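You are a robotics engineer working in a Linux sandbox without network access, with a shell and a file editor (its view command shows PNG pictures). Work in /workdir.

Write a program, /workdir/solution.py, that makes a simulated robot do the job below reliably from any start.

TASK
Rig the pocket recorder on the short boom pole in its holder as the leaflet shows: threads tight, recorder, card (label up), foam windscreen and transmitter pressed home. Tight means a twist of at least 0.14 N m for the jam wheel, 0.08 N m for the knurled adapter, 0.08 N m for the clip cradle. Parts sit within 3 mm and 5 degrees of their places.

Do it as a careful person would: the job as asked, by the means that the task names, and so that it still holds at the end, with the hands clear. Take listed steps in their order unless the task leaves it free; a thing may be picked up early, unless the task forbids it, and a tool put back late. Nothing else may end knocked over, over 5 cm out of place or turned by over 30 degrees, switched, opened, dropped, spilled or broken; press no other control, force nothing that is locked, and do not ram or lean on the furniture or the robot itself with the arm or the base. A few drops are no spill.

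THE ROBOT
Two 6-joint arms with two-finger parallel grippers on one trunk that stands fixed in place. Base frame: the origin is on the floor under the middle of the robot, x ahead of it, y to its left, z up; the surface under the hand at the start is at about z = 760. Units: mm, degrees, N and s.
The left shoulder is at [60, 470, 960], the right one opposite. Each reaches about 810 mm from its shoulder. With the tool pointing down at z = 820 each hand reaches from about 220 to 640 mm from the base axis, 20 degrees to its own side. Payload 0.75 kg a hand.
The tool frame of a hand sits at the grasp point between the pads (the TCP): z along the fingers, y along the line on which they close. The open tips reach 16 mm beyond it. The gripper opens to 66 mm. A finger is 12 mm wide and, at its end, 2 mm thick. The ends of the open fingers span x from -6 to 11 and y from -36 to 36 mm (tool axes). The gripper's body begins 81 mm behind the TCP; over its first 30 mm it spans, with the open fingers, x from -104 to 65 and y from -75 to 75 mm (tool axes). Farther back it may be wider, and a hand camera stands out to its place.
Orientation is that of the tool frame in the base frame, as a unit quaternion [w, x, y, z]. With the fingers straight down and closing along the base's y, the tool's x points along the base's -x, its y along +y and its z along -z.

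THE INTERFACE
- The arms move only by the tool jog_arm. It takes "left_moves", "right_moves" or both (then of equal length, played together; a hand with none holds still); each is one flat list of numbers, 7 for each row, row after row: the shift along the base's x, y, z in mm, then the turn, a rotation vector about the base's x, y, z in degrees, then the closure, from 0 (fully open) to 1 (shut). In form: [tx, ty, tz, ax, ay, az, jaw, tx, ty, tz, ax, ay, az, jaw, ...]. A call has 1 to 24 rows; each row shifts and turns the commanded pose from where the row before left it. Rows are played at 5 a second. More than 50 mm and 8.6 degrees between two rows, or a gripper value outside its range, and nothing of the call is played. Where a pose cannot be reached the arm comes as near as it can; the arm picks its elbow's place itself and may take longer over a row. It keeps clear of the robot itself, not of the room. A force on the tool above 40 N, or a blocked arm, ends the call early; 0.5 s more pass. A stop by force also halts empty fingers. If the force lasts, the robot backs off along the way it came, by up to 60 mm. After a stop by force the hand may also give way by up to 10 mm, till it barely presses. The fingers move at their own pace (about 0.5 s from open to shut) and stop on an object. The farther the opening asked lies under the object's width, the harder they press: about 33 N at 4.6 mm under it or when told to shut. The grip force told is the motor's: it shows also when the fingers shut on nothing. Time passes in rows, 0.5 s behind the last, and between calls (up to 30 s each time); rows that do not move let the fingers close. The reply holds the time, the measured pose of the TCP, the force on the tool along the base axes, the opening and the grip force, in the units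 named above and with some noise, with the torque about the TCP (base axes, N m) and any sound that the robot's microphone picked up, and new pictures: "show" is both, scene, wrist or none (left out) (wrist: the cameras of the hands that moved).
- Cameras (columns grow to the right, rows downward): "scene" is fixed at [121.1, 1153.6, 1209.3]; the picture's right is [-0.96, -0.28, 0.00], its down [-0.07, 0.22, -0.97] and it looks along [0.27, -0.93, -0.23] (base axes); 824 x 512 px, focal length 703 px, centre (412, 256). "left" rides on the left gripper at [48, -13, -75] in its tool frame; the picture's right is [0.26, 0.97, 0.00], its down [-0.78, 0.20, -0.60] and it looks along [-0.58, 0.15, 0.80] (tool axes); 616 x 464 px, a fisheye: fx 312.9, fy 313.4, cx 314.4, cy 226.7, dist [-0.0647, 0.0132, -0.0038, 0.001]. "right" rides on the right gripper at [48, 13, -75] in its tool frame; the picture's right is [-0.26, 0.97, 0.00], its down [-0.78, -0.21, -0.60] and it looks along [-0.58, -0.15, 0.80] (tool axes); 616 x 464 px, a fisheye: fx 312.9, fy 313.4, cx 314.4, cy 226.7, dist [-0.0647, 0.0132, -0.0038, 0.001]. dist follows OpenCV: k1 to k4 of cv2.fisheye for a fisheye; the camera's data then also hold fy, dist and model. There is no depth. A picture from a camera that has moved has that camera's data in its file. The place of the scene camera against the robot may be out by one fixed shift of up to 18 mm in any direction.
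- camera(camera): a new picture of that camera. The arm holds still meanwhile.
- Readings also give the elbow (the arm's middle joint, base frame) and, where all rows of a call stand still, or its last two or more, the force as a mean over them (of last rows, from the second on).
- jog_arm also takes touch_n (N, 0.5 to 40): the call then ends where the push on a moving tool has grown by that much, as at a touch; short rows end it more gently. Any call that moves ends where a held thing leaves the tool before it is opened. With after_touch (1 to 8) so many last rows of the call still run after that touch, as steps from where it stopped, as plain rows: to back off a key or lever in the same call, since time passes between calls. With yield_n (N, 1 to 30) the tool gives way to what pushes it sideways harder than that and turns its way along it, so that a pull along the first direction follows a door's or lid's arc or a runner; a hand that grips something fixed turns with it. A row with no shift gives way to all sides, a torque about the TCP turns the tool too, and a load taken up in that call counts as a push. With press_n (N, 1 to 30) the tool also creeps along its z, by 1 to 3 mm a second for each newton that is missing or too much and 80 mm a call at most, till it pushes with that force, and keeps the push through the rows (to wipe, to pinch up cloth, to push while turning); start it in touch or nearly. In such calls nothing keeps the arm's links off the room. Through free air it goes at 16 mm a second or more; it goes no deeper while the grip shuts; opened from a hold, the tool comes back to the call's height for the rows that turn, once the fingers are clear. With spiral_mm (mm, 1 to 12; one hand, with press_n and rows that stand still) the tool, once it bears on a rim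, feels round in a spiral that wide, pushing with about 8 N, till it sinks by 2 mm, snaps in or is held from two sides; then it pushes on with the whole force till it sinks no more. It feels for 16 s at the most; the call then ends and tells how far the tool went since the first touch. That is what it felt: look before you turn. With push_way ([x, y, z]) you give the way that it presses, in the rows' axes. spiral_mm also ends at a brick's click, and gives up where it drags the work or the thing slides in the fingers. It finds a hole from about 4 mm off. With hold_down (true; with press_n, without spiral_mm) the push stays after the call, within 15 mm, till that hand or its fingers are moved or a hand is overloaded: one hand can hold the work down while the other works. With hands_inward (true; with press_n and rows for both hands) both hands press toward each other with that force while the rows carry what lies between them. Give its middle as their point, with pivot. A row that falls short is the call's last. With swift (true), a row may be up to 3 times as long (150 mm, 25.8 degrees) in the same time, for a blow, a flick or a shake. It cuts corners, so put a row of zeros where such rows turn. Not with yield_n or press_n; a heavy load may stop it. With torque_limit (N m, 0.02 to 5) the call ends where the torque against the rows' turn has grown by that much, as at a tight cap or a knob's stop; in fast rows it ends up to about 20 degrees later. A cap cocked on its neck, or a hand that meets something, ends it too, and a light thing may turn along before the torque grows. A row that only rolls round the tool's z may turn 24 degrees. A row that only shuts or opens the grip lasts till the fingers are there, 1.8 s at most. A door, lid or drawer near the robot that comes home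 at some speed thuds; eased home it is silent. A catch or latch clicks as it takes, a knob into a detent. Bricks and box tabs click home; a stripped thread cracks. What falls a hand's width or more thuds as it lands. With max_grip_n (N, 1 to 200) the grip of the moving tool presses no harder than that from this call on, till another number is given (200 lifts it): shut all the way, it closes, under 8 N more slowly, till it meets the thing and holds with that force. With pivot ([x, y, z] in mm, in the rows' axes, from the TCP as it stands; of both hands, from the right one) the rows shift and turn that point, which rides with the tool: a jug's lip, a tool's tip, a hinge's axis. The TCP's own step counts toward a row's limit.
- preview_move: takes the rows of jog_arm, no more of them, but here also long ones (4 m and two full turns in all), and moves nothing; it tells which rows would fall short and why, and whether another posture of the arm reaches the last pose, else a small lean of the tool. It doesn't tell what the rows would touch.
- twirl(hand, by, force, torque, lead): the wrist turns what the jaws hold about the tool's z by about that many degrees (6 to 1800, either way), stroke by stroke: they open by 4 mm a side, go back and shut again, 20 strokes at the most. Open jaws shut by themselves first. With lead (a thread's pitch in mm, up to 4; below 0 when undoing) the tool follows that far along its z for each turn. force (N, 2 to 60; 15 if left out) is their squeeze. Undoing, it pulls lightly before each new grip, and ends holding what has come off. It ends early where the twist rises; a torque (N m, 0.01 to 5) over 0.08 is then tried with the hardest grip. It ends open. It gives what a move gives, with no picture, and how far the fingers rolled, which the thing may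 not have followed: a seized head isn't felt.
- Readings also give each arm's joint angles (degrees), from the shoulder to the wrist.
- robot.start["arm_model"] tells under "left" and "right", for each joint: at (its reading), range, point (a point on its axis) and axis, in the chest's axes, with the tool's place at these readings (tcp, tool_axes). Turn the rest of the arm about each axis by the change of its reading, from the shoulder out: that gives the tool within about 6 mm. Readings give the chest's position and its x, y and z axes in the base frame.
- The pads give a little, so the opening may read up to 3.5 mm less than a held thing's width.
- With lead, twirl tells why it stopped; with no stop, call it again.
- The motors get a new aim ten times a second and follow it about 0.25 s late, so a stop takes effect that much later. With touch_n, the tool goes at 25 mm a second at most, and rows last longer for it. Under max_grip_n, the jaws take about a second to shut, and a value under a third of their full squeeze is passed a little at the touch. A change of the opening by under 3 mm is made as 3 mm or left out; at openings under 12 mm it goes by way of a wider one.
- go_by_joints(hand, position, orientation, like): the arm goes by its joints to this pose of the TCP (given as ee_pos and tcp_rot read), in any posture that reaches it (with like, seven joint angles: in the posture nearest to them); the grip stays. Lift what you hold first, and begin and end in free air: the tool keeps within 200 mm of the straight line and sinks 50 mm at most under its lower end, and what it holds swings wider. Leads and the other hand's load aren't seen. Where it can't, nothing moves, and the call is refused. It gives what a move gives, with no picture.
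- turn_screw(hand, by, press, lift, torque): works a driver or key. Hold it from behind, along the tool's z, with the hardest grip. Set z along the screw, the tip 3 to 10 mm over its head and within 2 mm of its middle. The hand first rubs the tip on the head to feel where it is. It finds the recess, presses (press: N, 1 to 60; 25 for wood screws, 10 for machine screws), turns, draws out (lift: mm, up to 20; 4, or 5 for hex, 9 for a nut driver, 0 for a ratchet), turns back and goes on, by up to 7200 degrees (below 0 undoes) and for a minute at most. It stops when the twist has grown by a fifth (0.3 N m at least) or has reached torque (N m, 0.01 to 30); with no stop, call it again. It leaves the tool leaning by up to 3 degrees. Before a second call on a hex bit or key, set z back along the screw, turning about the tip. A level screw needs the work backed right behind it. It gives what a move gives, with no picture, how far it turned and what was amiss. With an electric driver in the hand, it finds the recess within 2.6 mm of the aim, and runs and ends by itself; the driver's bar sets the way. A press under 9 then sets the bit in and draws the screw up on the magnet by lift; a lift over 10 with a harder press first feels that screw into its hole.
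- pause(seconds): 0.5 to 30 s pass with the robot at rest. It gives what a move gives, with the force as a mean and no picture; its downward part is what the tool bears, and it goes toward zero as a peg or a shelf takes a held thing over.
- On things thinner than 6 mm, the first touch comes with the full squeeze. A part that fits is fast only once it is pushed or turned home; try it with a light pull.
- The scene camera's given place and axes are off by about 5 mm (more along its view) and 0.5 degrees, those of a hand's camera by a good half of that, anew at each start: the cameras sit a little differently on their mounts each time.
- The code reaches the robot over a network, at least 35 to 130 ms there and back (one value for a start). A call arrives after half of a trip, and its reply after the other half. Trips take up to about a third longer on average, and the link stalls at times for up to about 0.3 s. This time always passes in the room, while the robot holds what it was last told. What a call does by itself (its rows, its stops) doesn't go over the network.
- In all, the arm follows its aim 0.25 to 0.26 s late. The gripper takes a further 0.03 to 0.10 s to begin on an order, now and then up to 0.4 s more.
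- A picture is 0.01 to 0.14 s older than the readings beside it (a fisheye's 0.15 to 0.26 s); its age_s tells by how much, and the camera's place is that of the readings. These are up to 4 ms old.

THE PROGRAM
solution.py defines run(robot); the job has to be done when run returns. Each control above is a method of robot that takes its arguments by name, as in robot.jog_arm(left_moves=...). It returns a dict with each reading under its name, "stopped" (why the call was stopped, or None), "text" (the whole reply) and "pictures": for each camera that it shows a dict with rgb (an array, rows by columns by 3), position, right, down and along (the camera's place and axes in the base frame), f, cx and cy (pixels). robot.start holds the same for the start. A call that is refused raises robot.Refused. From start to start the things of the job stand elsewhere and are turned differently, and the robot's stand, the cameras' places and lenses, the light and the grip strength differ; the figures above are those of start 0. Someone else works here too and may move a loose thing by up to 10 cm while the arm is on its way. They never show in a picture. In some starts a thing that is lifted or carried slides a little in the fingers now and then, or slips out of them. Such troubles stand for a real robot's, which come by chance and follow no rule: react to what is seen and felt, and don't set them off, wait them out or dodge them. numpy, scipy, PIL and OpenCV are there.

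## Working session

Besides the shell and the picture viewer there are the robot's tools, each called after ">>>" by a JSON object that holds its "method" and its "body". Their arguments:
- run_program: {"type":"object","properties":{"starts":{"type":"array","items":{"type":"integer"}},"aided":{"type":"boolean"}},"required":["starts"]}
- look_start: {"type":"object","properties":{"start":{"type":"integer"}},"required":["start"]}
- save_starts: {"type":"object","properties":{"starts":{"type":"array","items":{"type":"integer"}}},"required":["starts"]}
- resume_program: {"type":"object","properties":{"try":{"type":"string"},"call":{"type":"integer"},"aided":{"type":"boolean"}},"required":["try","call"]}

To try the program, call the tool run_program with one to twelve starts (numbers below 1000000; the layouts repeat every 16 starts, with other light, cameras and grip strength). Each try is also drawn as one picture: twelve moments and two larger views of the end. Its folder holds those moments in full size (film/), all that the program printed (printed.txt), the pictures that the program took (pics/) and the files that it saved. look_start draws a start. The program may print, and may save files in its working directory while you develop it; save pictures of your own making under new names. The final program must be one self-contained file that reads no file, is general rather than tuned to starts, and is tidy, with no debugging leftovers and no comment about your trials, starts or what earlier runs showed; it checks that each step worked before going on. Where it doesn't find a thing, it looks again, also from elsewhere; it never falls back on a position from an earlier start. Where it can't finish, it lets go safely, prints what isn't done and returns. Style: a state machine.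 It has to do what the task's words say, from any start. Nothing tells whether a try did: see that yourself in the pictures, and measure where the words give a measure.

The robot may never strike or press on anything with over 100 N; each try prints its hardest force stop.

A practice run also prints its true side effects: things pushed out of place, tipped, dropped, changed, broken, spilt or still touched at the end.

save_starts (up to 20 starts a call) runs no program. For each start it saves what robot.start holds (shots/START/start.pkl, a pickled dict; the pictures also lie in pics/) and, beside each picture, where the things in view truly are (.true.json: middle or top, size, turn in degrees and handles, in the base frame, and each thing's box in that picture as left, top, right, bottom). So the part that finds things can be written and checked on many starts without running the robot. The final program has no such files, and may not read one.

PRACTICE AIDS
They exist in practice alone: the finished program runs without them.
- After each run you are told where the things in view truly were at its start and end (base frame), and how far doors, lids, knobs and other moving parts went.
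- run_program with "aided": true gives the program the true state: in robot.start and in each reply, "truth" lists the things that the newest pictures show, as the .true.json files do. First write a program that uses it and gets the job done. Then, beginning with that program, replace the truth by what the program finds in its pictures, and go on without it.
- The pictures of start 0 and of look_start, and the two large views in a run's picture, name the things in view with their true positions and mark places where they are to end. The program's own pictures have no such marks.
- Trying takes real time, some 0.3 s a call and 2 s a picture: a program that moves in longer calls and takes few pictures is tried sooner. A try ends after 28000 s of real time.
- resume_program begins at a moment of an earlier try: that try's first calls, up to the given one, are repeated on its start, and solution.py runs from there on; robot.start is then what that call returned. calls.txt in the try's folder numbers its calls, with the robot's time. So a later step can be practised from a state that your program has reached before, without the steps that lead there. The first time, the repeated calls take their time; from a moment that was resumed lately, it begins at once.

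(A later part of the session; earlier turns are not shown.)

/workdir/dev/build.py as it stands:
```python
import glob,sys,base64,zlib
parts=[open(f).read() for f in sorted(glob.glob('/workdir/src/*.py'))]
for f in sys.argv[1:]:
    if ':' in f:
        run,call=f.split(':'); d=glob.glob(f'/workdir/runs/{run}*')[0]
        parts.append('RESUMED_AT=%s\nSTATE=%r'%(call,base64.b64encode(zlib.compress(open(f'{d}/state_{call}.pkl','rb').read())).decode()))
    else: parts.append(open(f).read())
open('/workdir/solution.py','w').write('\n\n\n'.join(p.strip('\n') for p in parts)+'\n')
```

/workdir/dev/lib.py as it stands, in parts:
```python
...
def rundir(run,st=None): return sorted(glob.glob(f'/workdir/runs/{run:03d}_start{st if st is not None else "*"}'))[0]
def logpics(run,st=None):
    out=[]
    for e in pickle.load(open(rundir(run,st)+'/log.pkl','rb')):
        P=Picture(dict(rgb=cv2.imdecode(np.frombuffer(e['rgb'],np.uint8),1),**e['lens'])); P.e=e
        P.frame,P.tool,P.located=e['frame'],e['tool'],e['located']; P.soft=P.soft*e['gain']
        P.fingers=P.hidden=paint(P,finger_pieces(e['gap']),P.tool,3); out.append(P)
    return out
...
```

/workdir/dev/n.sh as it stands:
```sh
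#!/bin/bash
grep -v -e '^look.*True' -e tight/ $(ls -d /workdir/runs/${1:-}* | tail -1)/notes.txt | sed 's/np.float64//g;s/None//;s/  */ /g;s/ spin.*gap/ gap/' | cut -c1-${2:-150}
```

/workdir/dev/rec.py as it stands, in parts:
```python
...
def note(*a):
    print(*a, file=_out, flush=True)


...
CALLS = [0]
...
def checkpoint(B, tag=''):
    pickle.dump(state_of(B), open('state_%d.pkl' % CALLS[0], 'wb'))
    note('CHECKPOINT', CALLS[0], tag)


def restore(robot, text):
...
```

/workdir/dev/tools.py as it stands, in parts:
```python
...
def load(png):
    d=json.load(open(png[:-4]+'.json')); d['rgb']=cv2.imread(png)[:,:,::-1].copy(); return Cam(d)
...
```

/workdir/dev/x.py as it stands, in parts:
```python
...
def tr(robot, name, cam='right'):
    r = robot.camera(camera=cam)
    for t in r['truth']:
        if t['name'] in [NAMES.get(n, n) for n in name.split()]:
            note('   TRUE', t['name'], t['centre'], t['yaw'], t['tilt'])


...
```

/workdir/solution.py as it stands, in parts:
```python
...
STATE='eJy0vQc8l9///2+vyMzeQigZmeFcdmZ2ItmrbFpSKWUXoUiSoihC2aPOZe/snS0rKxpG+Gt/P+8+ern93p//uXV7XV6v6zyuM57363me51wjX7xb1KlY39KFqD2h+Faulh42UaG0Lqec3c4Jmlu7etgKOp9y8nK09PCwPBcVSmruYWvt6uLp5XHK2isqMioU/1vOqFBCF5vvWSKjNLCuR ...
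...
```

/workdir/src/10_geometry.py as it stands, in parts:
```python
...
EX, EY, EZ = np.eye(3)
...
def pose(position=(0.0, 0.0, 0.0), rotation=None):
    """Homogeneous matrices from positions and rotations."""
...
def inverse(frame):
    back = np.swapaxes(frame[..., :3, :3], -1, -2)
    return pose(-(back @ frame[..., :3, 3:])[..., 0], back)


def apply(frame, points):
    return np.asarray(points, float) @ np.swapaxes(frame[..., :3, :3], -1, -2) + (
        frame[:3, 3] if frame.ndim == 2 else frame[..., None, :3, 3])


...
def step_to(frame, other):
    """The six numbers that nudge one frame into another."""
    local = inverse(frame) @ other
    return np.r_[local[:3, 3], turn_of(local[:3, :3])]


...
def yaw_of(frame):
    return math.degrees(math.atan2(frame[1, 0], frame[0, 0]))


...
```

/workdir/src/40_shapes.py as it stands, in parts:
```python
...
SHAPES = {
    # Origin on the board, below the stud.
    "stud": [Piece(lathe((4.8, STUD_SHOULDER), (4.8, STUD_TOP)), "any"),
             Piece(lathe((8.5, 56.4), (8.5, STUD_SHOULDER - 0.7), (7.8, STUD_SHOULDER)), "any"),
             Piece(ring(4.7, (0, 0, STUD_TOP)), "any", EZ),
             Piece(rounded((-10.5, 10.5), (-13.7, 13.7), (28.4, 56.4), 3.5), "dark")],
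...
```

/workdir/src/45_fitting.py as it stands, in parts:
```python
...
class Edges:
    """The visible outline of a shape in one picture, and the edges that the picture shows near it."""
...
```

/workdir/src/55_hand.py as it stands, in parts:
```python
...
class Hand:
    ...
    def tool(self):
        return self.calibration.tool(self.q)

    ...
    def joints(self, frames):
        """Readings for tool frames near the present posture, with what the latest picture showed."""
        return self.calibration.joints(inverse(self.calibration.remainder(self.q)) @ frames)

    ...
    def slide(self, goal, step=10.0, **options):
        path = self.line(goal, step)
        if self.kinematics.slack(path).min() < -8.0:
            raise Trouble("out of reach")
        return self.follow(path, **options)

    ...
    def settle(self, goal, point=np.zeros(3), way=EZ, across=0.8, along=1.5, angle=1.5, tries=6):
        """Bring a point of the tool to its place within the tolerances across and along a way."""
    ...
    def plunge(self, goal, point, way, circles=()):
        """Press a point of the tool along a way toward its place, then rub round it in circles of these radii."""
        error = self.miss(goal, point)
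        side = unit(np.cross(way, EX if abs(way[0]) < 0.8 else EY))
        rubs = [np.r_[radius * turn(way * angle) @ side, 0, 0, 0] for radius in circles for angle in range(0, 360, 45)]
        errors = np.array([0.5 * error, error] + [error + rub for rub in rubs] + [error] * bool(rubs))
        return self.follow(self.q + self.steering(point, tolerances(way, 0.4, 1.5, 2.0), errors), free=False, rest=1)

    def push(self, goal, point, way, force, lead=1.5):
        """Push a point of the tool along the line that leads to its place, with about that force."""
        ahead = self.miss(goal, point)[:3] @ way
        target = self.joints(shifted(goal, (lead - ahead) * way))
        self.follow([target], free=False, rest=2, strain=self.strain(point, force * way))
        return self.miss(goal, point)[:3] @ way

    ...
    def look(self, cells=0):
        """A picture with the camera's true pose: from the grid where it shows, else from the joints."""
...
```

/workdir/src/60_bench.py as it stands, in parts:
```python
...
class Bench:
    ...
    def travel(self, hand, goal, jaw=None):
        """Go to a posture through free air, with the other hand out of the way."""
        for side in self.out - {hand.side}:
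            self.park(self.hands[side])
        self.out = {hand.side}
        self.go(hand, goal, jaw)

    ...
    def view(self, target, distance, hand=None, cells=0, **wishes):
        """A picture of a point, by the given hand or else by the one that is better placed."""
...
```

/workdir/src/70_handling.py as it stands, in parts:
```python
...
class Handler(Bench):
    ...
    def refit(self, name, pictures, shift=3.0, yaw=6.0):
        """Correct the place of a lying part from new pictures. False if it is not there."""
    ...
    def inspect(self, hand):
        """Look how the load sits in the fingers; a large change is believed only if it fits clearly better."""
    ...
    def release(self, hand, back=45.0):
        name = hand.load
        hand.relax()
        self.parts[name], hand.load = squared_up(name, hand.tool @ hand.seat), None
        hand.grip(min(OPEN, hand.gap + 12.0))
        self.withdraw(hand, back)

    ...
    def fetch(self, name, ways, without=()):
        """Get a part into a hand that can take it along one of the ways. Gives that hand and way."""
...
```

```bash
cd /workdir; cat src/20_board.py src/30_calibration.py; cat dev/lib.py dev/ed.py
```

```text
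# ----------------------------------------------------------------------------------------------------------------------
# Pictures, and the board as a measuring target
# ----------------------------------------------------------------------------------------------------------------------
BOARD_LEVEL = 771.0
BOARD_GREEN = np.array([140.0, 180.0, 148.0])
BOARD_HALF = np.array([145.0, 400.0])
GRID_PITCH = np.array([19.814, 20.0])
GRID_LINES = [GRID_PITCH[0] * np.arange(-6.5, 7.0),
              GRID_PITCH[1] * np.arange(-19.0, 20.0) + np.resize([0.16, -0.31, 0.0, 0.31, -0.16], 39)]


class Picture:
    """A picture with its lens; `frame` is the camera's pose over the board once that is known."""

    def __init__(self, data):
        self.rgb = np.asarray(data["rgb"])
        self.soft = cv2.GaussianBlur(self.rgb.astype(np.float32), (0, 0), 0.8) + 2.0
        self.focal = np.array([data["f"], data.get("fy", data["f"])], float)
        self.centre = np.array([data["cx"], data["cy"]], float)
        self.dist = np.array(data["dist"], float) if "dist" in data else None
        self.frame = np.eye(4)
        self.located = False
        self.hidden = np.zeros(self.rgb.shape[:2], np.uint8)

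    def bulge(self, angle):
        square = angle * angle
        return 1 + square * (self.dist[0] + square * (self.dist[1] + square * (self.dist[2] + square * self.dist[3])))

    def pixels_of_local(self, points):
        if self.dist is None:
            return points[..., :2] / np.maximum(points[..., 2:], 1.0) * self.focal + self.centre
        radius = norm(points[..., :2]) + 1e-9
        angle = np.minimum(np.arctan2(radius, points[..., 2]), 1.6)
        return points[..., :2] * (angle * self.bulge(angle) / radius)[..., None] * self.focal + self.centre

    def pixels(self, points):
        return self.pixels_of_local((np.asarray(points, float) - self.frame[:3, 3]) @ self.frame[:3, :3])

    def local_rays(self, pixels):
        offset = (np.asarray(pixels, float) - self.centre) / self.focal
        if self.dist is None:
            return unit(np.concatenate([offset, np.ones_like(offset[..., :1])], axis=-1))
        radius = norm(offset) + 1e-9
        angle = radius
        for _ in range(6):
            angle = radius / self.bulge(angle)
        return np.concatenate([offset * (np.sin(angle) / radius)[..., None], np.cos(angle)[..., None]], axis=-1)

    def rays(self, pixels):
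        return self.local_rays(pixels) @ self.frame[:3, :3].T

    def on_level(self, pixels, height):
        rays = self.rays(pixels)
        return self.frame[:3, 3] + rays * ((height - self.frame[2, 3]) / np.minimum(rays[..., 2:], -1e-3))

    def sample(self, image, pixels, how=cv2.INTER_LINEAR):
        pixels = np.asarray(pixels, np.float32)
        rows = pixels.reshape(pixels.shape[0], -1, 2)
        out = cv2.remap(image, rows[..., 0], rows[..., 1], how, borderMode=cv2.BORDER_REPLICATE)
        return out.reshape(pixels.shape[:-1] + image.shape[2:])

    def shows(self, pixels):
        """Which pixels lie well inside the picture and are not covered by the fingers."""
        height, width = self.hidden.shape
        inside = (pixels.min(axis=-1) > 2) & (pixels[..., 0] < width - 3) & (pixels[..., 1] < height - 3)
        inside &= norm(pixels - self.centre) < 1.0 * self.focal[0]
        return inside & (self.sample(self.hidden, pixels, cv2.INTER_NEAREST) == 0)


def is_green(colour):
    red, green, blue = np.moveaxis(colour, -1, 0)
    return (green > 1.06 * red) & (green > 1.06 * blue) & (green > 55) & (blue > 0.45 * green)


def is_wood(colour):
    red, green, blue = np.moveaxis(colour, -1, 0)
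    return (red > 1.15 * green) & (green > 1.15 * blue) & (red > 45)


def find_board(start):
    """Rough place of the board in the base frame: the rectangle that best covers the green in the first pictures."""
    cell, low = 10.0, np.array([0.0, -1000.0])
    votes = np.zeros((100, 200), np.float32)
    for data in start["pictures"].values():
        picture = Picture(data)
        picture.frame = pose(np.array(data["position"]) - BOARD_LEVEL * EZ,
                             np.column_stack([data["right"], data["down"], data["along"]]))
        spots = np.stack(np.meshgrid(*(np.arange(n) + 0.5 for n in votes.shape), indexing="ij"), axis=-1) * cell + low
        local = apply(inverse(picture.frame), np.c_[spots.reshape(-1, 2), np.zeros(votes.size)])
        pixels = picture.pixels_of_local(local)
        colour = picture.sample(picture.soft, pixels)
        good = picture.shows(pixels) & (local[:, 2] > 0) & (picture.frame[2, 3] > 0.3 * norm(local))
        votes += (good * (1.0 * is_green(colour) - 1.0 * is_wood(colour))).reshape(votes.shape)
    size = (2 * BOARD_HALF / cell).astype(int) | 1
    score = cv2.boxFilter(votes, -1, (int(size[1]), int(size[0])), normalize=False, borderType=cv2.BORDER_CONSTANT)
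    best = np.argwhere(score >= score.max() - 2.0).mean(axis=0)
    return np.r_[(best + 0.5) * cell + low, BOARD_LEVEL]


def grid_points(picture):
    """Sub-pixel points on the bright lines of the green board, with the lines' directions."""
    board = cv2.morphologyEx(is_green(picture.soft).astype(np.uint8), cv2.MORPH_CLOSE, np.ones((7, 7), np.uint8))
    board = cv2.erode(board & (picture.hidden == 0), np.ones((9, 9), np.uint8))
    light = np.log(cv2.GaussianBlur(picture.soft.mean(axis=2), (0, 0), 1.0) + 6.0)
    dy, dx = np.gradient(light)
    dxy, dxx = np.gradient(dx)
    dyy = np.gradient(dy, axis=0)
    spread = np.hypot((dxx - dyy) / 2, dxy)
    across, along = (dxx + dyy) / 2 - spread, (dxx + dyy) / 2 + spread
    rows, columns = np.nonzero((board > 0) & (across < -0.005) & (np.abs(along) < -0.35 * across))
    at = (rows, columns)
    angle = 0.5 * np.arctan2(2 * dxy[at], dxx[at] - dyy[at])
    normal = np.stack([-np.sin(angle), np.cos(angle)], axis=1)
    offset = -normal * ((dx[at] * normal[:, 0] + dy[at] * normal[:, 1]) / across[at])[:, None]
    keep = np.abs(offset).max(axis=1) <= 0.55
    points, ways = (np.stack([columns, rows], axis=1) + offset)[keep], np.exp(1j * angle[keep])
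    if len(points) < 50:
        return points[:0], points[:0]
    near = cKDTree(points).query(points, 24)[1]
    offsets = (points[near] - points[:, None]) @ np.array([1.0, 1j])
    same = ((np.abs((offsets / ways[:, None]).imag) < 1.0 + 0.15 * np.abs(offsets)) & (np.abs(offsets) < 12.0)
            & (np.abs((ways[near] / ways[:, None]).real) > 0.9))
    offsets -= (same * offsets).sum(axis=1, keepdims=True) / same.sum(axis=1, keepdims=True)
    angle, keep = 0.5 * np.angle((same * offsets ** 2).sum(axis=1)), same.sum(axis=1) >= 5
    return points[keep], np.stack([np.cos(angle), np.sin(angle)], axis=1)[keep]


class GridFit:
    """The pose of a camera from the grid in its picture, starting from a rough guess."""

    def __init__(self, picture, guess):
        self.picture, self.guess = picture, guess
        self.points, directions = grid_points(picture)
        self.rays = picture.local_rays(self.points)
        self.planes = unit(np.cross(self.rays, picture.local_rays(self.points + 0.5 * directions)))
        self.frame = guess.copy()
        self.axis = np.zeros(len(self.points), int)
        self.usable = np.zeros(len(self.points), bool)
        self.information = np.zeros((6, 6))
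        self.support = 0

    def orient(self, rough):
        """Turn the camera until the lines run along the board's axes."""
        rotation = self.frame[:3, :3]
        for scale in (0.15, 0.1, 0.07, 0.05, 0.04, 0.03, 0.03) if rough else (0.05,):
            planes = self.planes @ rotation.T
            along = (np.abs(planes[:, 1]) < np.abs(planes[:, 0])).astype(int)
            error = planes[np.arange(len(planes)), along]
            self.axis, self.usable = 1 - along, np.abs(error) < 0.15
            if rough:
                slope = np.cross(planes, np.eye(3)[along])
                weighted = slope / (1 + (error[:, None] / scale) ** 2) ** 2
                step = np.linalg.solve(weighted.T @ slope + 0.5 * np.eye(3), -weighted.T @ error)
                rotation = cv2.Rodrigues(step)[0] @ rotation
        self.frame = pose(self.frame[:3, 3], rotation)

    def place(self, span):
        """Height from the size of the cells; position from their phase, in the cell nearest to the guess."""
        rays = self.rays @ self.frame[:3, :3].T
        steep = self.usable & (rays[:, 2] < -0.4)
        heights = self.frame[2, 3] + np.arange(-span, span, 0.25)
        waves = [np.exp(2j * np.pi * np.outer(heights, (rays[:, a] / -rays[:, 2])[steep & (self.axis == a)][::3])
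                        / GRID_PITCH[a]).sum(axis=1) for a in (0, 1)]
        best = np.argmax(np.abs(waves[0]) + np.abs(waves[1]))
        self.frame[2, 3] = heights[best]
        for a in (0, 1):
            position = GRID_LINES[a][7] - np.angle(waves[a][best]) / (2 * np.pi) * GRID_PITCH[a]
            self.frame[a, 3] = position + GRID_PITCH[a] * round((self.frame[a, 3] - position) / GRID_PITCH[a])

    def choose_cell(self, cells):
        """Shift by whole cells until the green ends where the board does."""
        rows, columns = np.mgrid[4:self.picture.rgb.shape[0]:4, 4:self.picture.rgb.shape[1]:4]
        pixels = np.stack([columns.ravel(), rows.ravel()], axis=1).astype(float)
        rays = self.picture.local_rays(pixels) @ self.frame[:3, :3].T
        keep = self.picture.shows(pixels) & (rays[:, 2] < -0.35)
        colour = self.picture.soft[rows.ravel(), columns.ravel()][keep]
        spots = (self.frame[:3, 3] - rays * (self.frame[2, 3] / rays[:, 2:]))[keep, :2]
        green, wood = spots[is_green(colour)], spots[is_wood(colour)]
        scores = []
        shifts = [np.array([i, j]) * GRID_PITCH for i in range(-cells, cells + 1) for j in range(-cells, cells + 1)]
        for shift in shifts:
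            beyond = (np.abs(green + shift) > BOARD_HALF + 3).any(axis=1).sum()
            within = (np.abs(wood + shift) < BOARD_HALF - 3).all(axis=1).sum()
            scores.append(beyond + within)
        order = np.argsort(scores)
        self.frame[:2, 3] += shifts[order[0]]
        return scores[order[1]] - scores[order[0]]

    def polish(self, scales, trust):
        """Least squares on the distance of each point to its line; `trust` holds the guess's spread in mm and degrees."""
        count = np.arange(len(self.rays))
        prior = np.diag(np.repeat(1.0 / np.array(trust) ** 2, 3))
        for scale in scales:
            position, rotation = self.frame[:3, 3], self.frame[:3, :3]
            rays = self.rays @ rotation.T
            spots = position - rays * (position[2] / np.minimum(rays[:, 2:], -1e-3))
            good = self.usable & (rays[:, 2] < -0.2) & (np.abs(spots[:, :2]) < BOARD_HALF - 11).all(axis=1)
            line = np.zeros(len(rays))
            for a in (0, 1):
                mine = self.axis == a
                line[mine] = GRID_LINES[a][np.abs(spots[mine, a, None] - GRID_LINES[a]).argmin(axis=1)]
            normal = np.eye(3)[self.axis] * position[2]
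            normal[:, 2] = line - position[self.axis]
            length = norm(normal)
            normal /= length[:, None]
            slope = np.zeros((len(rays), 6))
            slope[count, self.axis] = -rays[:, 2] / length
            slope[:, 2] = rays[count, self.axis] / length
            slope[:, 3:] = np.radians(np.cross(rays, normal))
            slope *= self.picture.focal[0]
            error = (normal * rays).sum(axis=1) * self.picture.focal[0]
            weight = 0.3 * good / (1 + (error / scale) ** 2) ** 2
            self.information = (slope * weight[:, None]).T @ slope
            pull = (slope * weight[:, None]).T @ error
            away = np.r_[position - self.guess[:3, 3], turn_of(rotation @ self.guess[:3, :3].T)]
            step = np.linalg.solve(self.information + prior, -pull - prior @ away)
            self.frame = pose(position + step[:3], turn(step[3:]) @ rotation)
            near = good & (np.abs(error) < 0.8)
            counts = [int((near & (self.axis == a)).sum()) for a in (0, 1)]
            shares = [counts[a] / max(1, (good & (self.axis == a)).sum()) for a in (0, 1)]
            self.support = min(counts) if min(shares) > 0.6 else 0
        return self.support

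    def solve(self, cells=0):
        """True if the grid fixed the pose. With `cells`, the guess may be out by so many cells."""
        if len(self.points) < 150:
            return False
        if not cells:
            self.orient(False)
            if self.polish((4, 3, 2, 1.2, 0.8, 0.6, 0.6), (3.0, 1.0)) >= 60:
                return True
            self.frame = self.guess.copy()
        self.orient(True)
        self.place(25.0 if cells else 10.0)
        if cells:
            if self.choose_cell(cells) < 15:
                return False
            self.guess = self.frame.copy()
        return self.polish((3, 2, 1.2, 0.8, 0.6, 0.6), (10.0, 5.0)) >= 150
# ----------------------------------------------------------------------------------------------------------------------
# Calibration: from joint readings to the true places of tool and camera
# ----------------------------------------------------------------------------------------------------------------------
def nominal_mount(side):
    mirror = 1.0 if side == "right" else -1.0
    along = unit([-0.58, -0.153 * mirror, 0.80])
    right = unit([-0.255 * mirror, 0.967, 0.0])
    right = unit(right - along * (right @ along))
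    return pose((48.4, 12.7 * mirror, -75.0), np.column_stack([right, np.cross(along, right), along]))


def small_steps(first, second):
    """Shift and small turn from one frame to another in the outer axes, for arrays of frames."""
    change = second[..., :3, :3] @ np.swapaxes(first[..., :3, :3], -1, -2)
    skew = np.stack([change[..., 2, 1] - change[..., 1, 2], change[..., 0, 2] - change[..., 2, 0],
                     change[..., 1, 0] - change[..., 0, 1]], axis=-1)
    return np.concatenate([second[..., :3, 3] - first[..., :3, 3], np.degrees(skew / 2)], axis=-1)


def gravity_levers(q):
    """How far upper arm, forearm and hand reach out level, as shares of their lengths."""
    upper, fore, roll, pitch = np.radians([q[..., 1] + 11.0, q[..., 1] + q[..., 2], q[..., 3], q[..., 4]])
    hand = np.sin(fore) * np.cos(roll) * np.cos(pitch) + np.cos(fore) * np.sin(pitch)
    return np.sin(upper), np.sin(fore), hand


class Calibration:
    """Terms: place of the board (3), joint offsets (6), sag under gravity (3), seat of the camera on the tool (6)."""
    SPREAD = np.array([30.0, 30.0, 10.0] + [2.0] * 6 + [0.3] * 3 + [4.0] * 3 + [0.5] * 3)
    SCATTER = np.array([0.4] * 3 + [0.08] * 3)

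    def __init__(self, kinematics, side, board):
        self.kinematics, self.nominal = kinematics, nominal_mount(side)
        self.expected = np.r_[board, np.zeros(15)]
        self.terms = self.expected.copy()
        self.sightings, self.seats = [], []
        self.mount = self.nominal
        self.latest = None

    def bend(self, q, terms):
        upper, fore, hand = gravity_levers(q)
        none = np.zeros_like(upper)
        return terms[3:9] + np.stack([none, terms[9] * (upper + 0.6 * fore), terms[10] * fore, none,
                                      terms[11] * hand, none], axis=-1)

    def modelled(self, q, terms):
        return pose(-terms[:3]) @ self.kinematics.forward(q + self.bend(q, terms))

    def remainder(self, q):
        """What the model missed in the latest picture, fading with the change of posture."""
        if self.latest is None:
            return np.eye(4)
        then, place, step = self.latest
        step = step * math.exp(-(norm(q - then) / 25.0) ** 2)
        return pose(place + step[:3], turn(step[3:])) @ pose(-place)

    def tool(self, q):
        return self.remainder(q) @ self.modelled(q, self.terms)

    def joints(self, frames):
        """The readings at which the tool truly has these frames (without the remainder)."""
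        q = self.kinematics.backward(shifted(frames, self.terms[:3]))
        return q - self.bend(q, self.terms)

    def add_sighting(self, q, camera, information):
        spread = np.linalg.inv(information + 1e-3 * np.eye(6))
        self.sightings.append((q, camera, np.linalg.cholesky(np.linalg.inv(spread + np.diag(self.SCATTER ** 2))).T))
        self.refit()
        modelled = self.modelled(q, self.terms) @ self.mount
        missed = small_steps(modelled, camera)
        share = np.diag(self.SCATTER ** 2) @ np.linalg.inv(spread + np.diag(self.SCATTER ** 2))
        self.latest = q, modelled[:3, 3], share @ missed

    def add_seat(self, mount, information):
        spread = np.linalg.inv(information + 1e-3 * np.eye(6)) + np.diag((self.SCATTER * [1, 1, 1, 3, 3, 3]) ** 2)
        self.seats.append((mount, np.linalg.cholesky(np.linalg.inv(spread)).T))
        self.refit()

    def seated(self, terms):
        return pose(self.nominal[:3, 3] + terms[12:15], turn(terms[15:]) @ self.nominal[:3, :3])

    def misfits(self, terms):
        mount = self.seated(terms)
        rows = [white @ small_steps(seen, mount) for seen, white in self.seats]
        if self.sightings:
            q, seen, white = (np.array(column) for column in zip(*self.sightings))
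            rows += list((white @ small_steps(seen, self.modelled(q, terms) @ mount)[..., None])[..., 0])
        return np.array(rows)

    def refit(self):
        for _ in range(3):
            error, slope = jacobian(self.misfits, self.terms)
            weight = 1.0 / (1.0 + (norm(error) / 6.0) ** 2) if len(self.sightings) > 3 else np.ones(len(error))
            weighted = (slope * weight[:, None, None]).reshape(-1, len(self.terms))
            prior = 1.0 / self.SPREAD ** 2
            self.terms = self.terms - np.linalg.solve(
                weighted.T @ slope.reshape(weighted.shape) + np.diag(prior),
                weighted.T @ error.ravel() + prior * (self.terms - self.expected))
        self.mount = self.seated(self.terms)
import glob,pickle,json,os,sys,time
for _f in sorted(glob.glob('/workdir/src/*.py')): exec(compile(open(_f).read(),_f,'exec'))
from tools import sheet,save,zoom,truth,start
np.set_printoptions(linewidth=200,suppress=True,precision=2)
def told(d): return pose(d['position'],Rotation.from_matrix(np.column_stack([d['right'],d['down'],d['along']])).as_matrix())
def oldlog(run): return pickle.load(open(glob.glob(f'/workdir/runs/{run}*/log.pkl')[0],'rb'))
def pics(name='loc004'):
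    out=[]
    for e in pickle.load(open(f'/workdir/dev/{name}.pkl','rb')):
        P=Picture(e['data']); P.frame=e['frame']; P.e=e; out.append(P)
    return out
def plane(P,frame,u0,u1,v0,v1,res,gamma=1.0,tick=10):
    """picture resampled on the xy plane of frame"""
    us=np.arange(u0,u1,res); vs=np.arange(v1,v0,-res); U,V=np.meshgrid(us,vs)
    px=P.pixels(apply(frame,np.stack([U,V,0*U],-1).reshape(-1,3))).reshape(U.shape+(2,)).astype(np.float32)
    im=cv2.remap(P.rgb,px[...,0],px[...,1],cv2.INTER_CUBIC); im=(255*(im/255.)**gamma).astype(np.uint8)
    for u in range(int(math.ceil(u0/tick))*tick,int(u1),tick):
        x=int((u-u0)/res); cv2.line(im,(x,0),(x,8),(255,255,0),1); cv2.putText(im,str(u),(x-10,20),0,0.38,(255,255,0),1,cv2.LINE_AA)
        for v in range(int(math.ceil(v0/tick))*tick,int(v1),tick): im[max(0,int((v1-v)/res)-1):int((v1-v)/res)+1,max(0,x-1):x+1]=(255,0,255)
    for v in range(int(math.ceil(v0/tick))*tick,int(v1),tick):
        y=int((v1-v)/res); cv2.line(im,(0,y),(8,y),(255,255,0),1); cv2.putText(im,str(v),(10,y+4),0,0.38,(255,255,0),1,cv2.LINE_AA)
    return im
def draw(P,items,z=3,size=None,gamma=0.8,reach=2,covers=()):
    """zoomed overlay of [(pieces,frame)]"""
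    Es=[Edges(P,p,f,reach,covers) for p,f in items]; Es=[e for e in Es if e.count]
    px=np.vstack([e.pixels for e in Es]) if Es else np.array([[0,0],[616,464]]); c=(px.min(0)+px.max(0))/2
    size=size or 400; z=min(6,size/(np.ptp(px,axis=0).max()+24)); o=c-size/2/z
    M=np.array([[1/z,0,o[0]],[0,1/z,o[1]]]); im=cv2.warpAffine(P.rgb,M,(size,size),flags=cv2.INTER_CUBIC|cv2.WARP_INVERSE_MAP)
    im=(255*(im/255.)**gamma).astype(np.uint8)
    for e in Es:
        for p,s,of in zip(e.pixels,e.strength,e.offset):
            u=((p-o)*z*4).round().astype(int); cv2.circle(im,tuple(map(int,u)),4,(0,255,255) if s>.25 and abs(of)<1 else (255,0,255),-1,cv2.LINE_AA,2)
    return im
def balance(P):
    g=is_green(P.soft); P.soft=P.soft*(np.array([140,180,148])/np.median(P.soft[g],axis=0)).astype(np.float32)
def rundir(run,st=None): return sorted(glob.glob(f'/workdir/runs/{run:03d}_start{st if st is not None else "*"}'))[0]
def logpics(run,st=None):
    out=[]
    for e in pickle.load(open(rundir(run,st)+'/log.pkl','rb')):
        P=Picture(dict(rgb=cv2.imdecode(np.frombuffer(e['rgb'],np.uint8),1),**e['lens'])); P.e=e
        P.frame,P.tool,P.located=e['frame'],e['tool'],e['located']; P.soft=P.soft*e['gain']
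        P.fingers=P.hidden=paint(P,finger_pieces(e['gap']),P.tool,3); out.append(P)
    return out
NAMES={'wheel':'jam wheel','adapter':'knurled adapter','cradle':'clip cradle','recorder':'pocket recorder','card':'recorder card','foam':'foam windscreen','transmitter':'plug-in transmitter'}
def true_places(st):
    T=truth(st%16); b=np.array(T['work board']['centre'],float); b[2]=771
    return {k:(np.array(T[v]['centre'])-b,T[v]['yaw'],T[v]['tilt']) for k,v in NAMES.items()}
def note(*a): print(*a)
class FakeRobot:
    def __init__(s,st): s.start=start(st)
def true_frames(st):
    T=true_places(st); out={}
    out['holder']=flat(75.3,.2,0,0); out['stud']=flat(75.3,.2,0,0)
    def put(n,up,yaw_dir,axis):
        F=resting(n,up,T[n][0][:2],0.0); d=F[:3,axis]; out[n]=squared_up(n,resting(n,up,T[n][0][:2],yaw_dir-math.degrees(math.atan2(d[1],d[0]))))
    put('wheel',EZ,0,0); put('adapter',EY,T['adapter'][1]-90,2); put('cradle',TAIL_DOWN if T['cradle'][2]>10 else EZ,T['cradle'][1]+90,1)
    put('recorder',EZ,T['recorder'][1]+90,1); put('card',EZ,180,1); put('foam',EY,0,2); put('transmitter',EY,180,2)
    return out
def fake(st,cls=None):
    B=(cls or Handler)(FakeRobot(st)); T=truth(st); b=np.array(T['work board']['centre'],float); b[2]=771; B.board=b
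    for h in B.hands.values(): h.calibration.terms[:3]=b
    B.parts=true_frames(st); B.fixtures=boxes_at(np.eye(4),[((-112,-100),(266,298),(0,16)),((-83,-67),(-300,-260),(0,14))])
    return B
def sub(f,a,b):
    f='/workdir/src/'+f if '/' not in f else f
    import glob
    f=glob.glob(f+'*')[0]
    s=open(f).read(); assert s.count(a)>=1,(f,a); open(f,'w').write(s.replace(a,b))
```

View /workdir/start0/pics/000_scene.png

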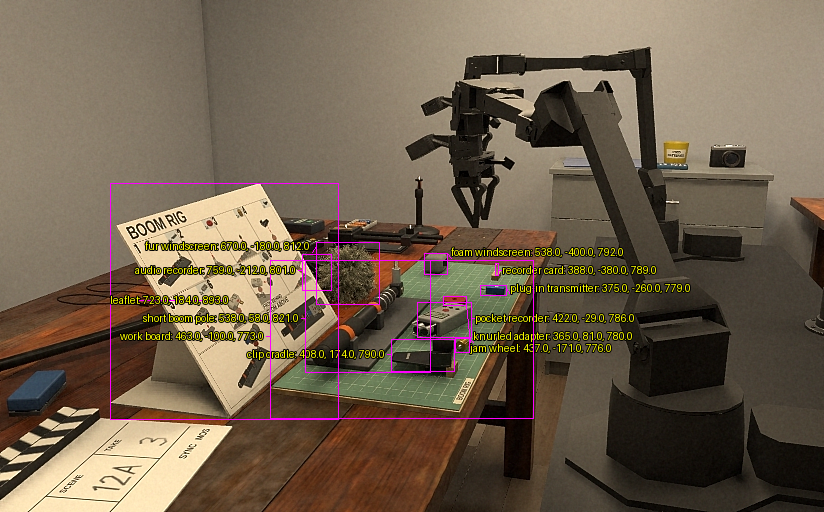

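```bash
cd /workdir/dev; cat > e16.py <<'EOF'
def rel(B,h,port,tag):
    note(tag,CALLS[0],step_to(B.parts['recorder']@port,h.part),'F',h.force,h.gap)
def experiment(robot):
    B=restore(robot,STATE); B.__class__=Rigger; h=B.hands['right']
    note({k:(v[:3,3],round(yaw_of(v))) for k,v in B.parts.items()})
    port=pose((0,55,15),np.column_stack([-EX,EZ,EY]))
    f=B.parts['foam']
    ps=[B.view(f[:3,3],140,h,toward=(1,0,-0.6),without=('foam',)),B.view(apply(f,(0,0,23)),140,h,elevation=85,without=('foam',))]
    B.refit('foam',ps)
    goal=B.parts['recorder']@port
    h,way=B.fetch('foam',np.array([[goal@pose((0,0,z)) for z in (45,0)]]),('recorder',)); tr(robot,'foam')
    note(h.seat,h.gap,h.pinch)
    at=lambda z: B.parts['recorder']@port@pose((0,0,z))@inverse(h.seat)
    B.travel(h,h.calibration.joints(at(50))); B.inspect(h)
    way=-goal[:3,2]
    h.slide(at(34),4); ok=h.settle(at(30),h.seat[:3,3],way,across=.6); B.inspect(h); rel(B,h,port,f'near {ok}'); tr(robot,'foam recorder')
    checkpoint(B,'foam before')
    h.plunge(at(22),h.seat[:3,3],way); rel(B,h,port,'plunged')
    for k,f in enumerate((1,1,1,2,2,3,3,4,4,5,5,6,6,8,8,10,12,14)):
        left=h.push(at(0),h.seat[:3,3],way,f,lead=4); rel(B,h,port,f'push{f}')
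        if k%3==2: B.inspect(h); tr(robot,'foam recorder')
        if 'snap' in h.text: break
    B.inspect(h); tr(robot,'foam recorder pole')
    B.release(h); tr(robot,'foam recorder pole'); h.look()
    checkpoint(B,'foam on')
EOF
python build.py rec.py x.py 025:660 e16.py
```

```text
(no output)
```

>>> {"method": "resume_program", "body": {"try": "025_start10", "call": 660, "aided": true}}

```text
start 10: the program ran to its end; ended at 1104 s after 79 calls; force stops 0; side effects: none; picture: runs/026_start10/film.png
truly, at the start (base frame, mm): jam wheel middle [312.0, -226.0, 776.0], turned -165.0 degrees; knurled adapter middle [267.0, -158.0, 780.0], turned 52.0 degrees; clip cradle middle [338.0, 187.0, 791.0], turned 3.0 degrees; pocket recorder middle [373.0, -333.0, 786.0], turned -9.0 degrees; recorder card middle [288.0, -430.0, 789.0], turned -90.0 degrees; foam windscreen middle [438.0, -450.0, 792.0], turned -90.0 degrees; plug-in transmitter middle [275.0, -310.0, 779.0], turned -90.0 degrees; short boom pole middle [438.0, 8.0, 821.0], turned -180.0 degrees; work board middle [363.0, -150.0, 773.0], turned -90.0 degrees; fur windscreen middle [565.0, -225.0, 812.0], turned 11.0 degrees; leaflet middle [625.0, 139.0, 893.0], turned -89.0 degrees; level rocker middle [639.0, -258.0, 837.0], turned to -0.0 degrees (shut 0.0, open 8.0)
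truly, at the end (base frame, mm): jam wheel middle [439.0, -149.0, 861.0], turned -165.0 degrees; knurled adapter middle [439.0, -149.0, 878.0], turned 169.0 degrees; clip cradle middle [439.0, -146.0, 902.0], turned -180.0 degrees; pocket recorder middle [439.0, -157.0, 918.0], turned -180.0 degrees; recorder card middle [421.0, -181.0, 919.0], turned 90.0 degrees; foam windscreen middle [439.0, -238.0, 918.0], turned -180.0 degrees; plug-in transmitter middle [275.0, -309.0, 779.0], turned -90.0 degrees; fur windscreen middle [565.0, -225.0, 812.0], turned 11.0 degrees; menu key middle [621.0, -249.0, 838.0], slid to -0.0 (shut 0.0, open 1.0); work board middle [363.0, -149.0, 773.0], turned -90.0 degrees; level rocker middle [639.0, -258.0, 837.0], turned to -0.0 degrees (shut 0.0, open 8.0); card flap middle [666.0, -269.0, 836.0], turned to 0.9 degrees (shut 0.0, open 140.0); audio recorder middle [654.0, -258.0, 801.0], turned 11.0 degrees; record key middle [661.0, -281.0, 821.0], slid to -0.0 (shut 0.0, open 1.0); play key middle [661.0, -281.0, 801.0], slid to -0.0 (shut 0.0, open 1.0); lock wheel middle [671.0, -206.0, 800.0], turned to 0.0 degrees (shut 0.0, open 180.0)
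truly, parts that move: level rocker turns from 0 (shut) to 8 (open) degrees: -0 at the start, -0 to -0 on the way, -0 at the end; card flap turns from 0 (shut) to 140 (open) degrees: 0.9 at the start, 0.9 to 0.9 on the way, 0.9 at the end; record key slides from 0 (shut) to 1 (open) mm: -0 at the start, -0 to -0 on the way, -0 at the end; lock wheel turns from 0 (shut) to 180 (open) degrees: 0 at the start, 0 to 0 on the way, 0 at the end; play key slides from 0 (shut) to 1 (open) mm: -0 at the start, -0 to -0 on the way, -0 at the end; stop key slides from 0 (shut) to 1 (open) mm: -0 at the start, -0 to -0 on the way, -0 at the end; rail clamp slides from -35 (shut) to 135 (open) mm: -0 at the start, -0 to -0 on the way, -0 at the end; red wing screw turns from 0 (shut) to 120 (open) degrees: 0 at the start, 0 to 0 on the way, 0 at the end
```

```bash
cd /workdir/dev; ./n.sh "" 190
```

```text
{'holder': (array([75.5, 0.6, 1. ]), 0), 'stud': (array([75.3, -0.1, -0.4]), 0), 'transmitter': (array([ -61.7, -160.6, 8.4]), -90), 'foam': (array([ 52. , -301.3, 20.5]), 90), 'wheel': (arr
refit foam [-0.2 -1.2 0.5 -2.8 0.3 0.2] 0.62 1.0
plan foam right grip [ 0. -1. 0.2] [ 0. -0.2 -1. ] direct 
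refit foam [ 0.3 0.6 -0.8 -0.6 0.2 1. ] 0.61 1.0
take foam [-1.4 -0.8 -0.5 -0.2 -0.2 -0.1] [ 2.6 0.6 -2. ]
inspect foam [ 0.1 0.9 -0.6 0.2 -0.1 0.2] 0.32 0.82 [0.2 0.1 0.1 0.1 0.4 0.5] 33.9
 TRUE foam windscreen [437.0, -451.0, 829.0] -89.0 90
[[-0. -0.2 -1. 31.3]
 [ 1. -0. -0. 0.1]
 [-0. -1. 0.2 3.3]
 [ 0. 0. 0. 1. ]] 33.9 26.4
inspect foam [ 0. 0.2 -0. -0.1 0. 0.2] 0.3 0.82 [0.2 0.1 0.1 0.1 0.4 0.5] 33.9
inspect foam [ 0.2 -0.3 0.3 -0.4 -0.2 -0.5] 0.44 0.87 [0.1 0.1 0.1 0.1 0.2 0.3] 57.0
near True 692 [ 0.2 0.6 30.8 0.4 -0. -0.8] F [0.9 1. 0. ] 57.0
 TRUE pocket recorder [438.0, -158.0, 918.0] 180.0 0
 TRUE foam windscreen [438.0, -267.0, 919.0] -180.0 95
CHECKPOINT 693 foam before
plunged 694 [ 1.5 0.5 27.7 2.1 -0.6 -0.8] F [ 1. -1.7 -2.2] 57.0
push1 695 [ 0.4 -1.1 25.8 -0.1 -0.1 0.1] F [-4.8 -4.6 -2.2] 57.0
push1 696 [ 0.6 -1.3 25. -0.3 -0.6 -0.2] F [-6.4 -6.4 -2.7] 57.0
push1 697 [ 0.4 -0.9 25.2 -0.4 -0.4 -0.3] F [-6. -5.8 -5.6] 57.0
inspect foam [-0. -0.5 -0.2 -1.1 0.1 0. ] 0.37 0.87 [0.1 0.2 0.1 0.2 0.2 0.3] 57.0
 TRUE pocket recorder [438.0, -158.0, 918.0] -180.0 0
 TRUE foam windscreen [439.0, -261.0, 918.0] -180.0 94
push2 701 [-0.6 -2.1 18.6 0. 0.2 0.2] F [ 8.3 4.2 -2.7] 57.0
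push2 702 [-0.4 -2.2 15. -0.2 -0.1 -0.2] F [-5.4 -7.3 -2.1] 57.0
push3 703 [-0.5 -1.8 12.3 -0.3 -0.3 -0.3] F [-5.3 -6.8 -3.6] 57.0
inspect foam [-0.5 2.9 -1.7 3.6 0.4 0.6] 0.47 0.87 [0.1 0.1 0.1 0.1 0.3 0.4] 57.0
 TRUE pocket recorder [438.0, -158.0, 918.0] 180.0 0
 TRUE foam windscreen [438.0, -248.0, 917.0] -180.0 95
push3 707 [-1. 1.1 3.7 0.2 0.3 0.6] F [-3.2 -5.4 -1.7] 57.0
push4 708 [-0.6 0.9 0.7 -0.2 0.1 0.2] F [-6.1 -9.6 -0.5] 57.0
 call 709 jog_arm ['heard: snap']
push4 709 [-0.2 0.5 0.2 -0.3 -0.1 0. ] F [ -6.9 -11.6 -0.2] 57.0
inspect foam [-0.1 -0.3 -0. -0.8 0.1 0. ] 0.31 0.87 [0.1 0.4 0.3 0.4 0.3 0.3] 57.0
 TRUE pocket recorder [438.0, -158.0, 918.0] 180.0 0
 TRUE foam windscreen [438.0, -238.0, 918.0] 180.0 91
push5 713 [-0. 0.1 -0.5 -1.1 0.2 0. ] F [-1.6 -7.2 0.5] 57.0
push5 714 [ 0.1 0.1 -0.6 -1.1 0.3 0.1] F [-1.8 -7.8 0.4] 57.0
push6 715 [ 0.3 0. -0.6 -1. 0.3 0.2] F [ 1.7 -6.9 4.1] 57.0
inspect foam [-0. -0.2 0.2 -0.2 0.2 0.2] 0.31 0.87 [0.1 0.4 0.3 0.5 0.3 0.3] 57.0
 TRUE pocket recorder [438.0, -158.0, 918.0] -180.0 0
 TRUE foam windscreen [439.0, -238.0, 917.0] -180.0 91
push6 719 [ 0.3 -0.1 -0.3 -1.1 0.3 0.1] F [ -9.7 -13. -0.8] 57.0
push8 720 [ 0.5 -0.1 -0.4 -1.1 0.3 0.1] F [ 2.9 -7.3 4.1] 57.0
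push8 721 [ 0.5 0.1 -0.5 -1.1 0.4 0.2] F [-1. -8.9 1. ] 57.0
inspect foam [-0. -0.3 0.1 -0.4 0.1 -0.1] 0.31 0.87 [0.1 0.4 0.3 0.4 0.3 0.3] 57.0
 TRUE pocket recorder [439.0, -158.0, 918.0] -180.0 0
 TRUE foam windscreen [439.0, -238.0, 918.0] -180.0 91
push10 725 [ 0.5 -0. -0.2 -1.2 0.5 0.5] F [ 5.3 -8.1 2.4] 57.0
push12 726 [ 0.7 0.3 -0.6 -1.3 0.7 0.3] F [-10.2 -20.9 2.1] 57.0
push14 727 [ 0.8 0.2 -0.6 -1.3 0.7 0.4] F [ -3. -16.7 2.3] 57.0
inspect foam [ 0.2 -1.1 0.8 -1.2 0.1 -0.2] 0.33 0.87 [0.1 0.3 0.2 0.3 0.3 0.3] 57.0
 TRUE pocket recorder [439.0, -157.0, 918.0] -179.0 0
 TRUE foam windscreen [439.0, -237.0, 918.0] -179.0 91
inspect foam [ 0.1 -0.3 0.3 -0.3 -0. -0.1] 0.34 0.87 [0.1 0.2 0.2 0.2 0.3 0.3] 57.0
 TRUE pocket recorder [439.0, -157.0, 918.0] -180.0 0
 TRUE foam windscreen [439.0, -237.0, 918.0] -180.0 91
 TRUE pocket recorder [439.0, -157.0, 918.0] -180.0 0
 TRUE foam windscreen [439.0, -238.0, 918.0] -180.0 90
CHECKPOINT 739 foam on
```

```bash
cd /workdir/dev; cat > t16.py <<'EOF'
from lib import *
P=logpics(26)
print([(i,p.e['call'],p.e['gap']) for i,p in enumerate(P)])
ims=[]
for i in (0,2,3,4,5,8):
    p=P[i]; im=p.rgb.copy()
    if p.e['load']:
        e=Edges(p,SHAPES['foam'],p.tool@p.e['seat'],2)
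        for u in e.pixels: cv2.circle(im,tuple(map(int,u.round())),1,(0,255,255),-1)
    ims.append(im)
cv2.imwrite('/tmp/a.png',np.vstack([np.hstack(ims[:3]),np.hstack(ims[3:])])[...,::-1])
R=pickle.load(open(rundir(26)+'/reads.pkl','rb'))
print([(r['call'],r['gap']) for r in R][10:40])
EOF
python t16.py; grep -n -E "^(68[0-9]|69[0-3])" ../runs/026*/calls.txt | cut -c1-200
```

```text
[(0, 664, 66.1), (1, 668, 66.1), (2, 672, 66.1), (3, 679, 33.9), (4, 683, 33.9), (5, 692, 57.0), (6, 699, 57.0), (7, 705, 57.0), (8, 711, 57.0), (9, 717, 57.0), (10, 723, 57.0), (11, 729, 57.0), (12, 732, 57.0), (13, 739, 66.1)]
[(677, 33.9), (678, 33.9), (681, 33.9), (682, 33.9), (684, 56.0), (685, 57.0), (686, 57.0), (687, 57.0), (688, 57.0), (689, 57.0), (690, 57.0), (691, 57.0), (694, 57.0), (695, 57.0), (696, 57.0), (697, 57.0), (698, 57.0), (701, 57.0), (702, 57.0), (703, 57.0), (704, 57.0), (707, 57.0), (708, 57.0), (709, 57.0), (710, 57.0), (713, 57.0), (714, 57.0), (715, 57.0), (716, 57.0), (719, 57.0)]
680:680 1045.7 s camera
681:681 1050.2 s jog_arm
682:682 1051.2 s jog_arm
683:683 1051.3 s camera
684:684 1054.0 s jog_arm
685:685 1055.2 s jog_arm
686:686 1056.4 s jog_arm
687:687 1057.6 s jog_arm
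688:688 1058.8 s jog_arm
689:689 1060.0 s jog_arm
690:690 1061.2 s jog_arm
691:691 1062.2 s jog_arm
692:692 1062.3 s camera
693:693 1062.6 s camera
```

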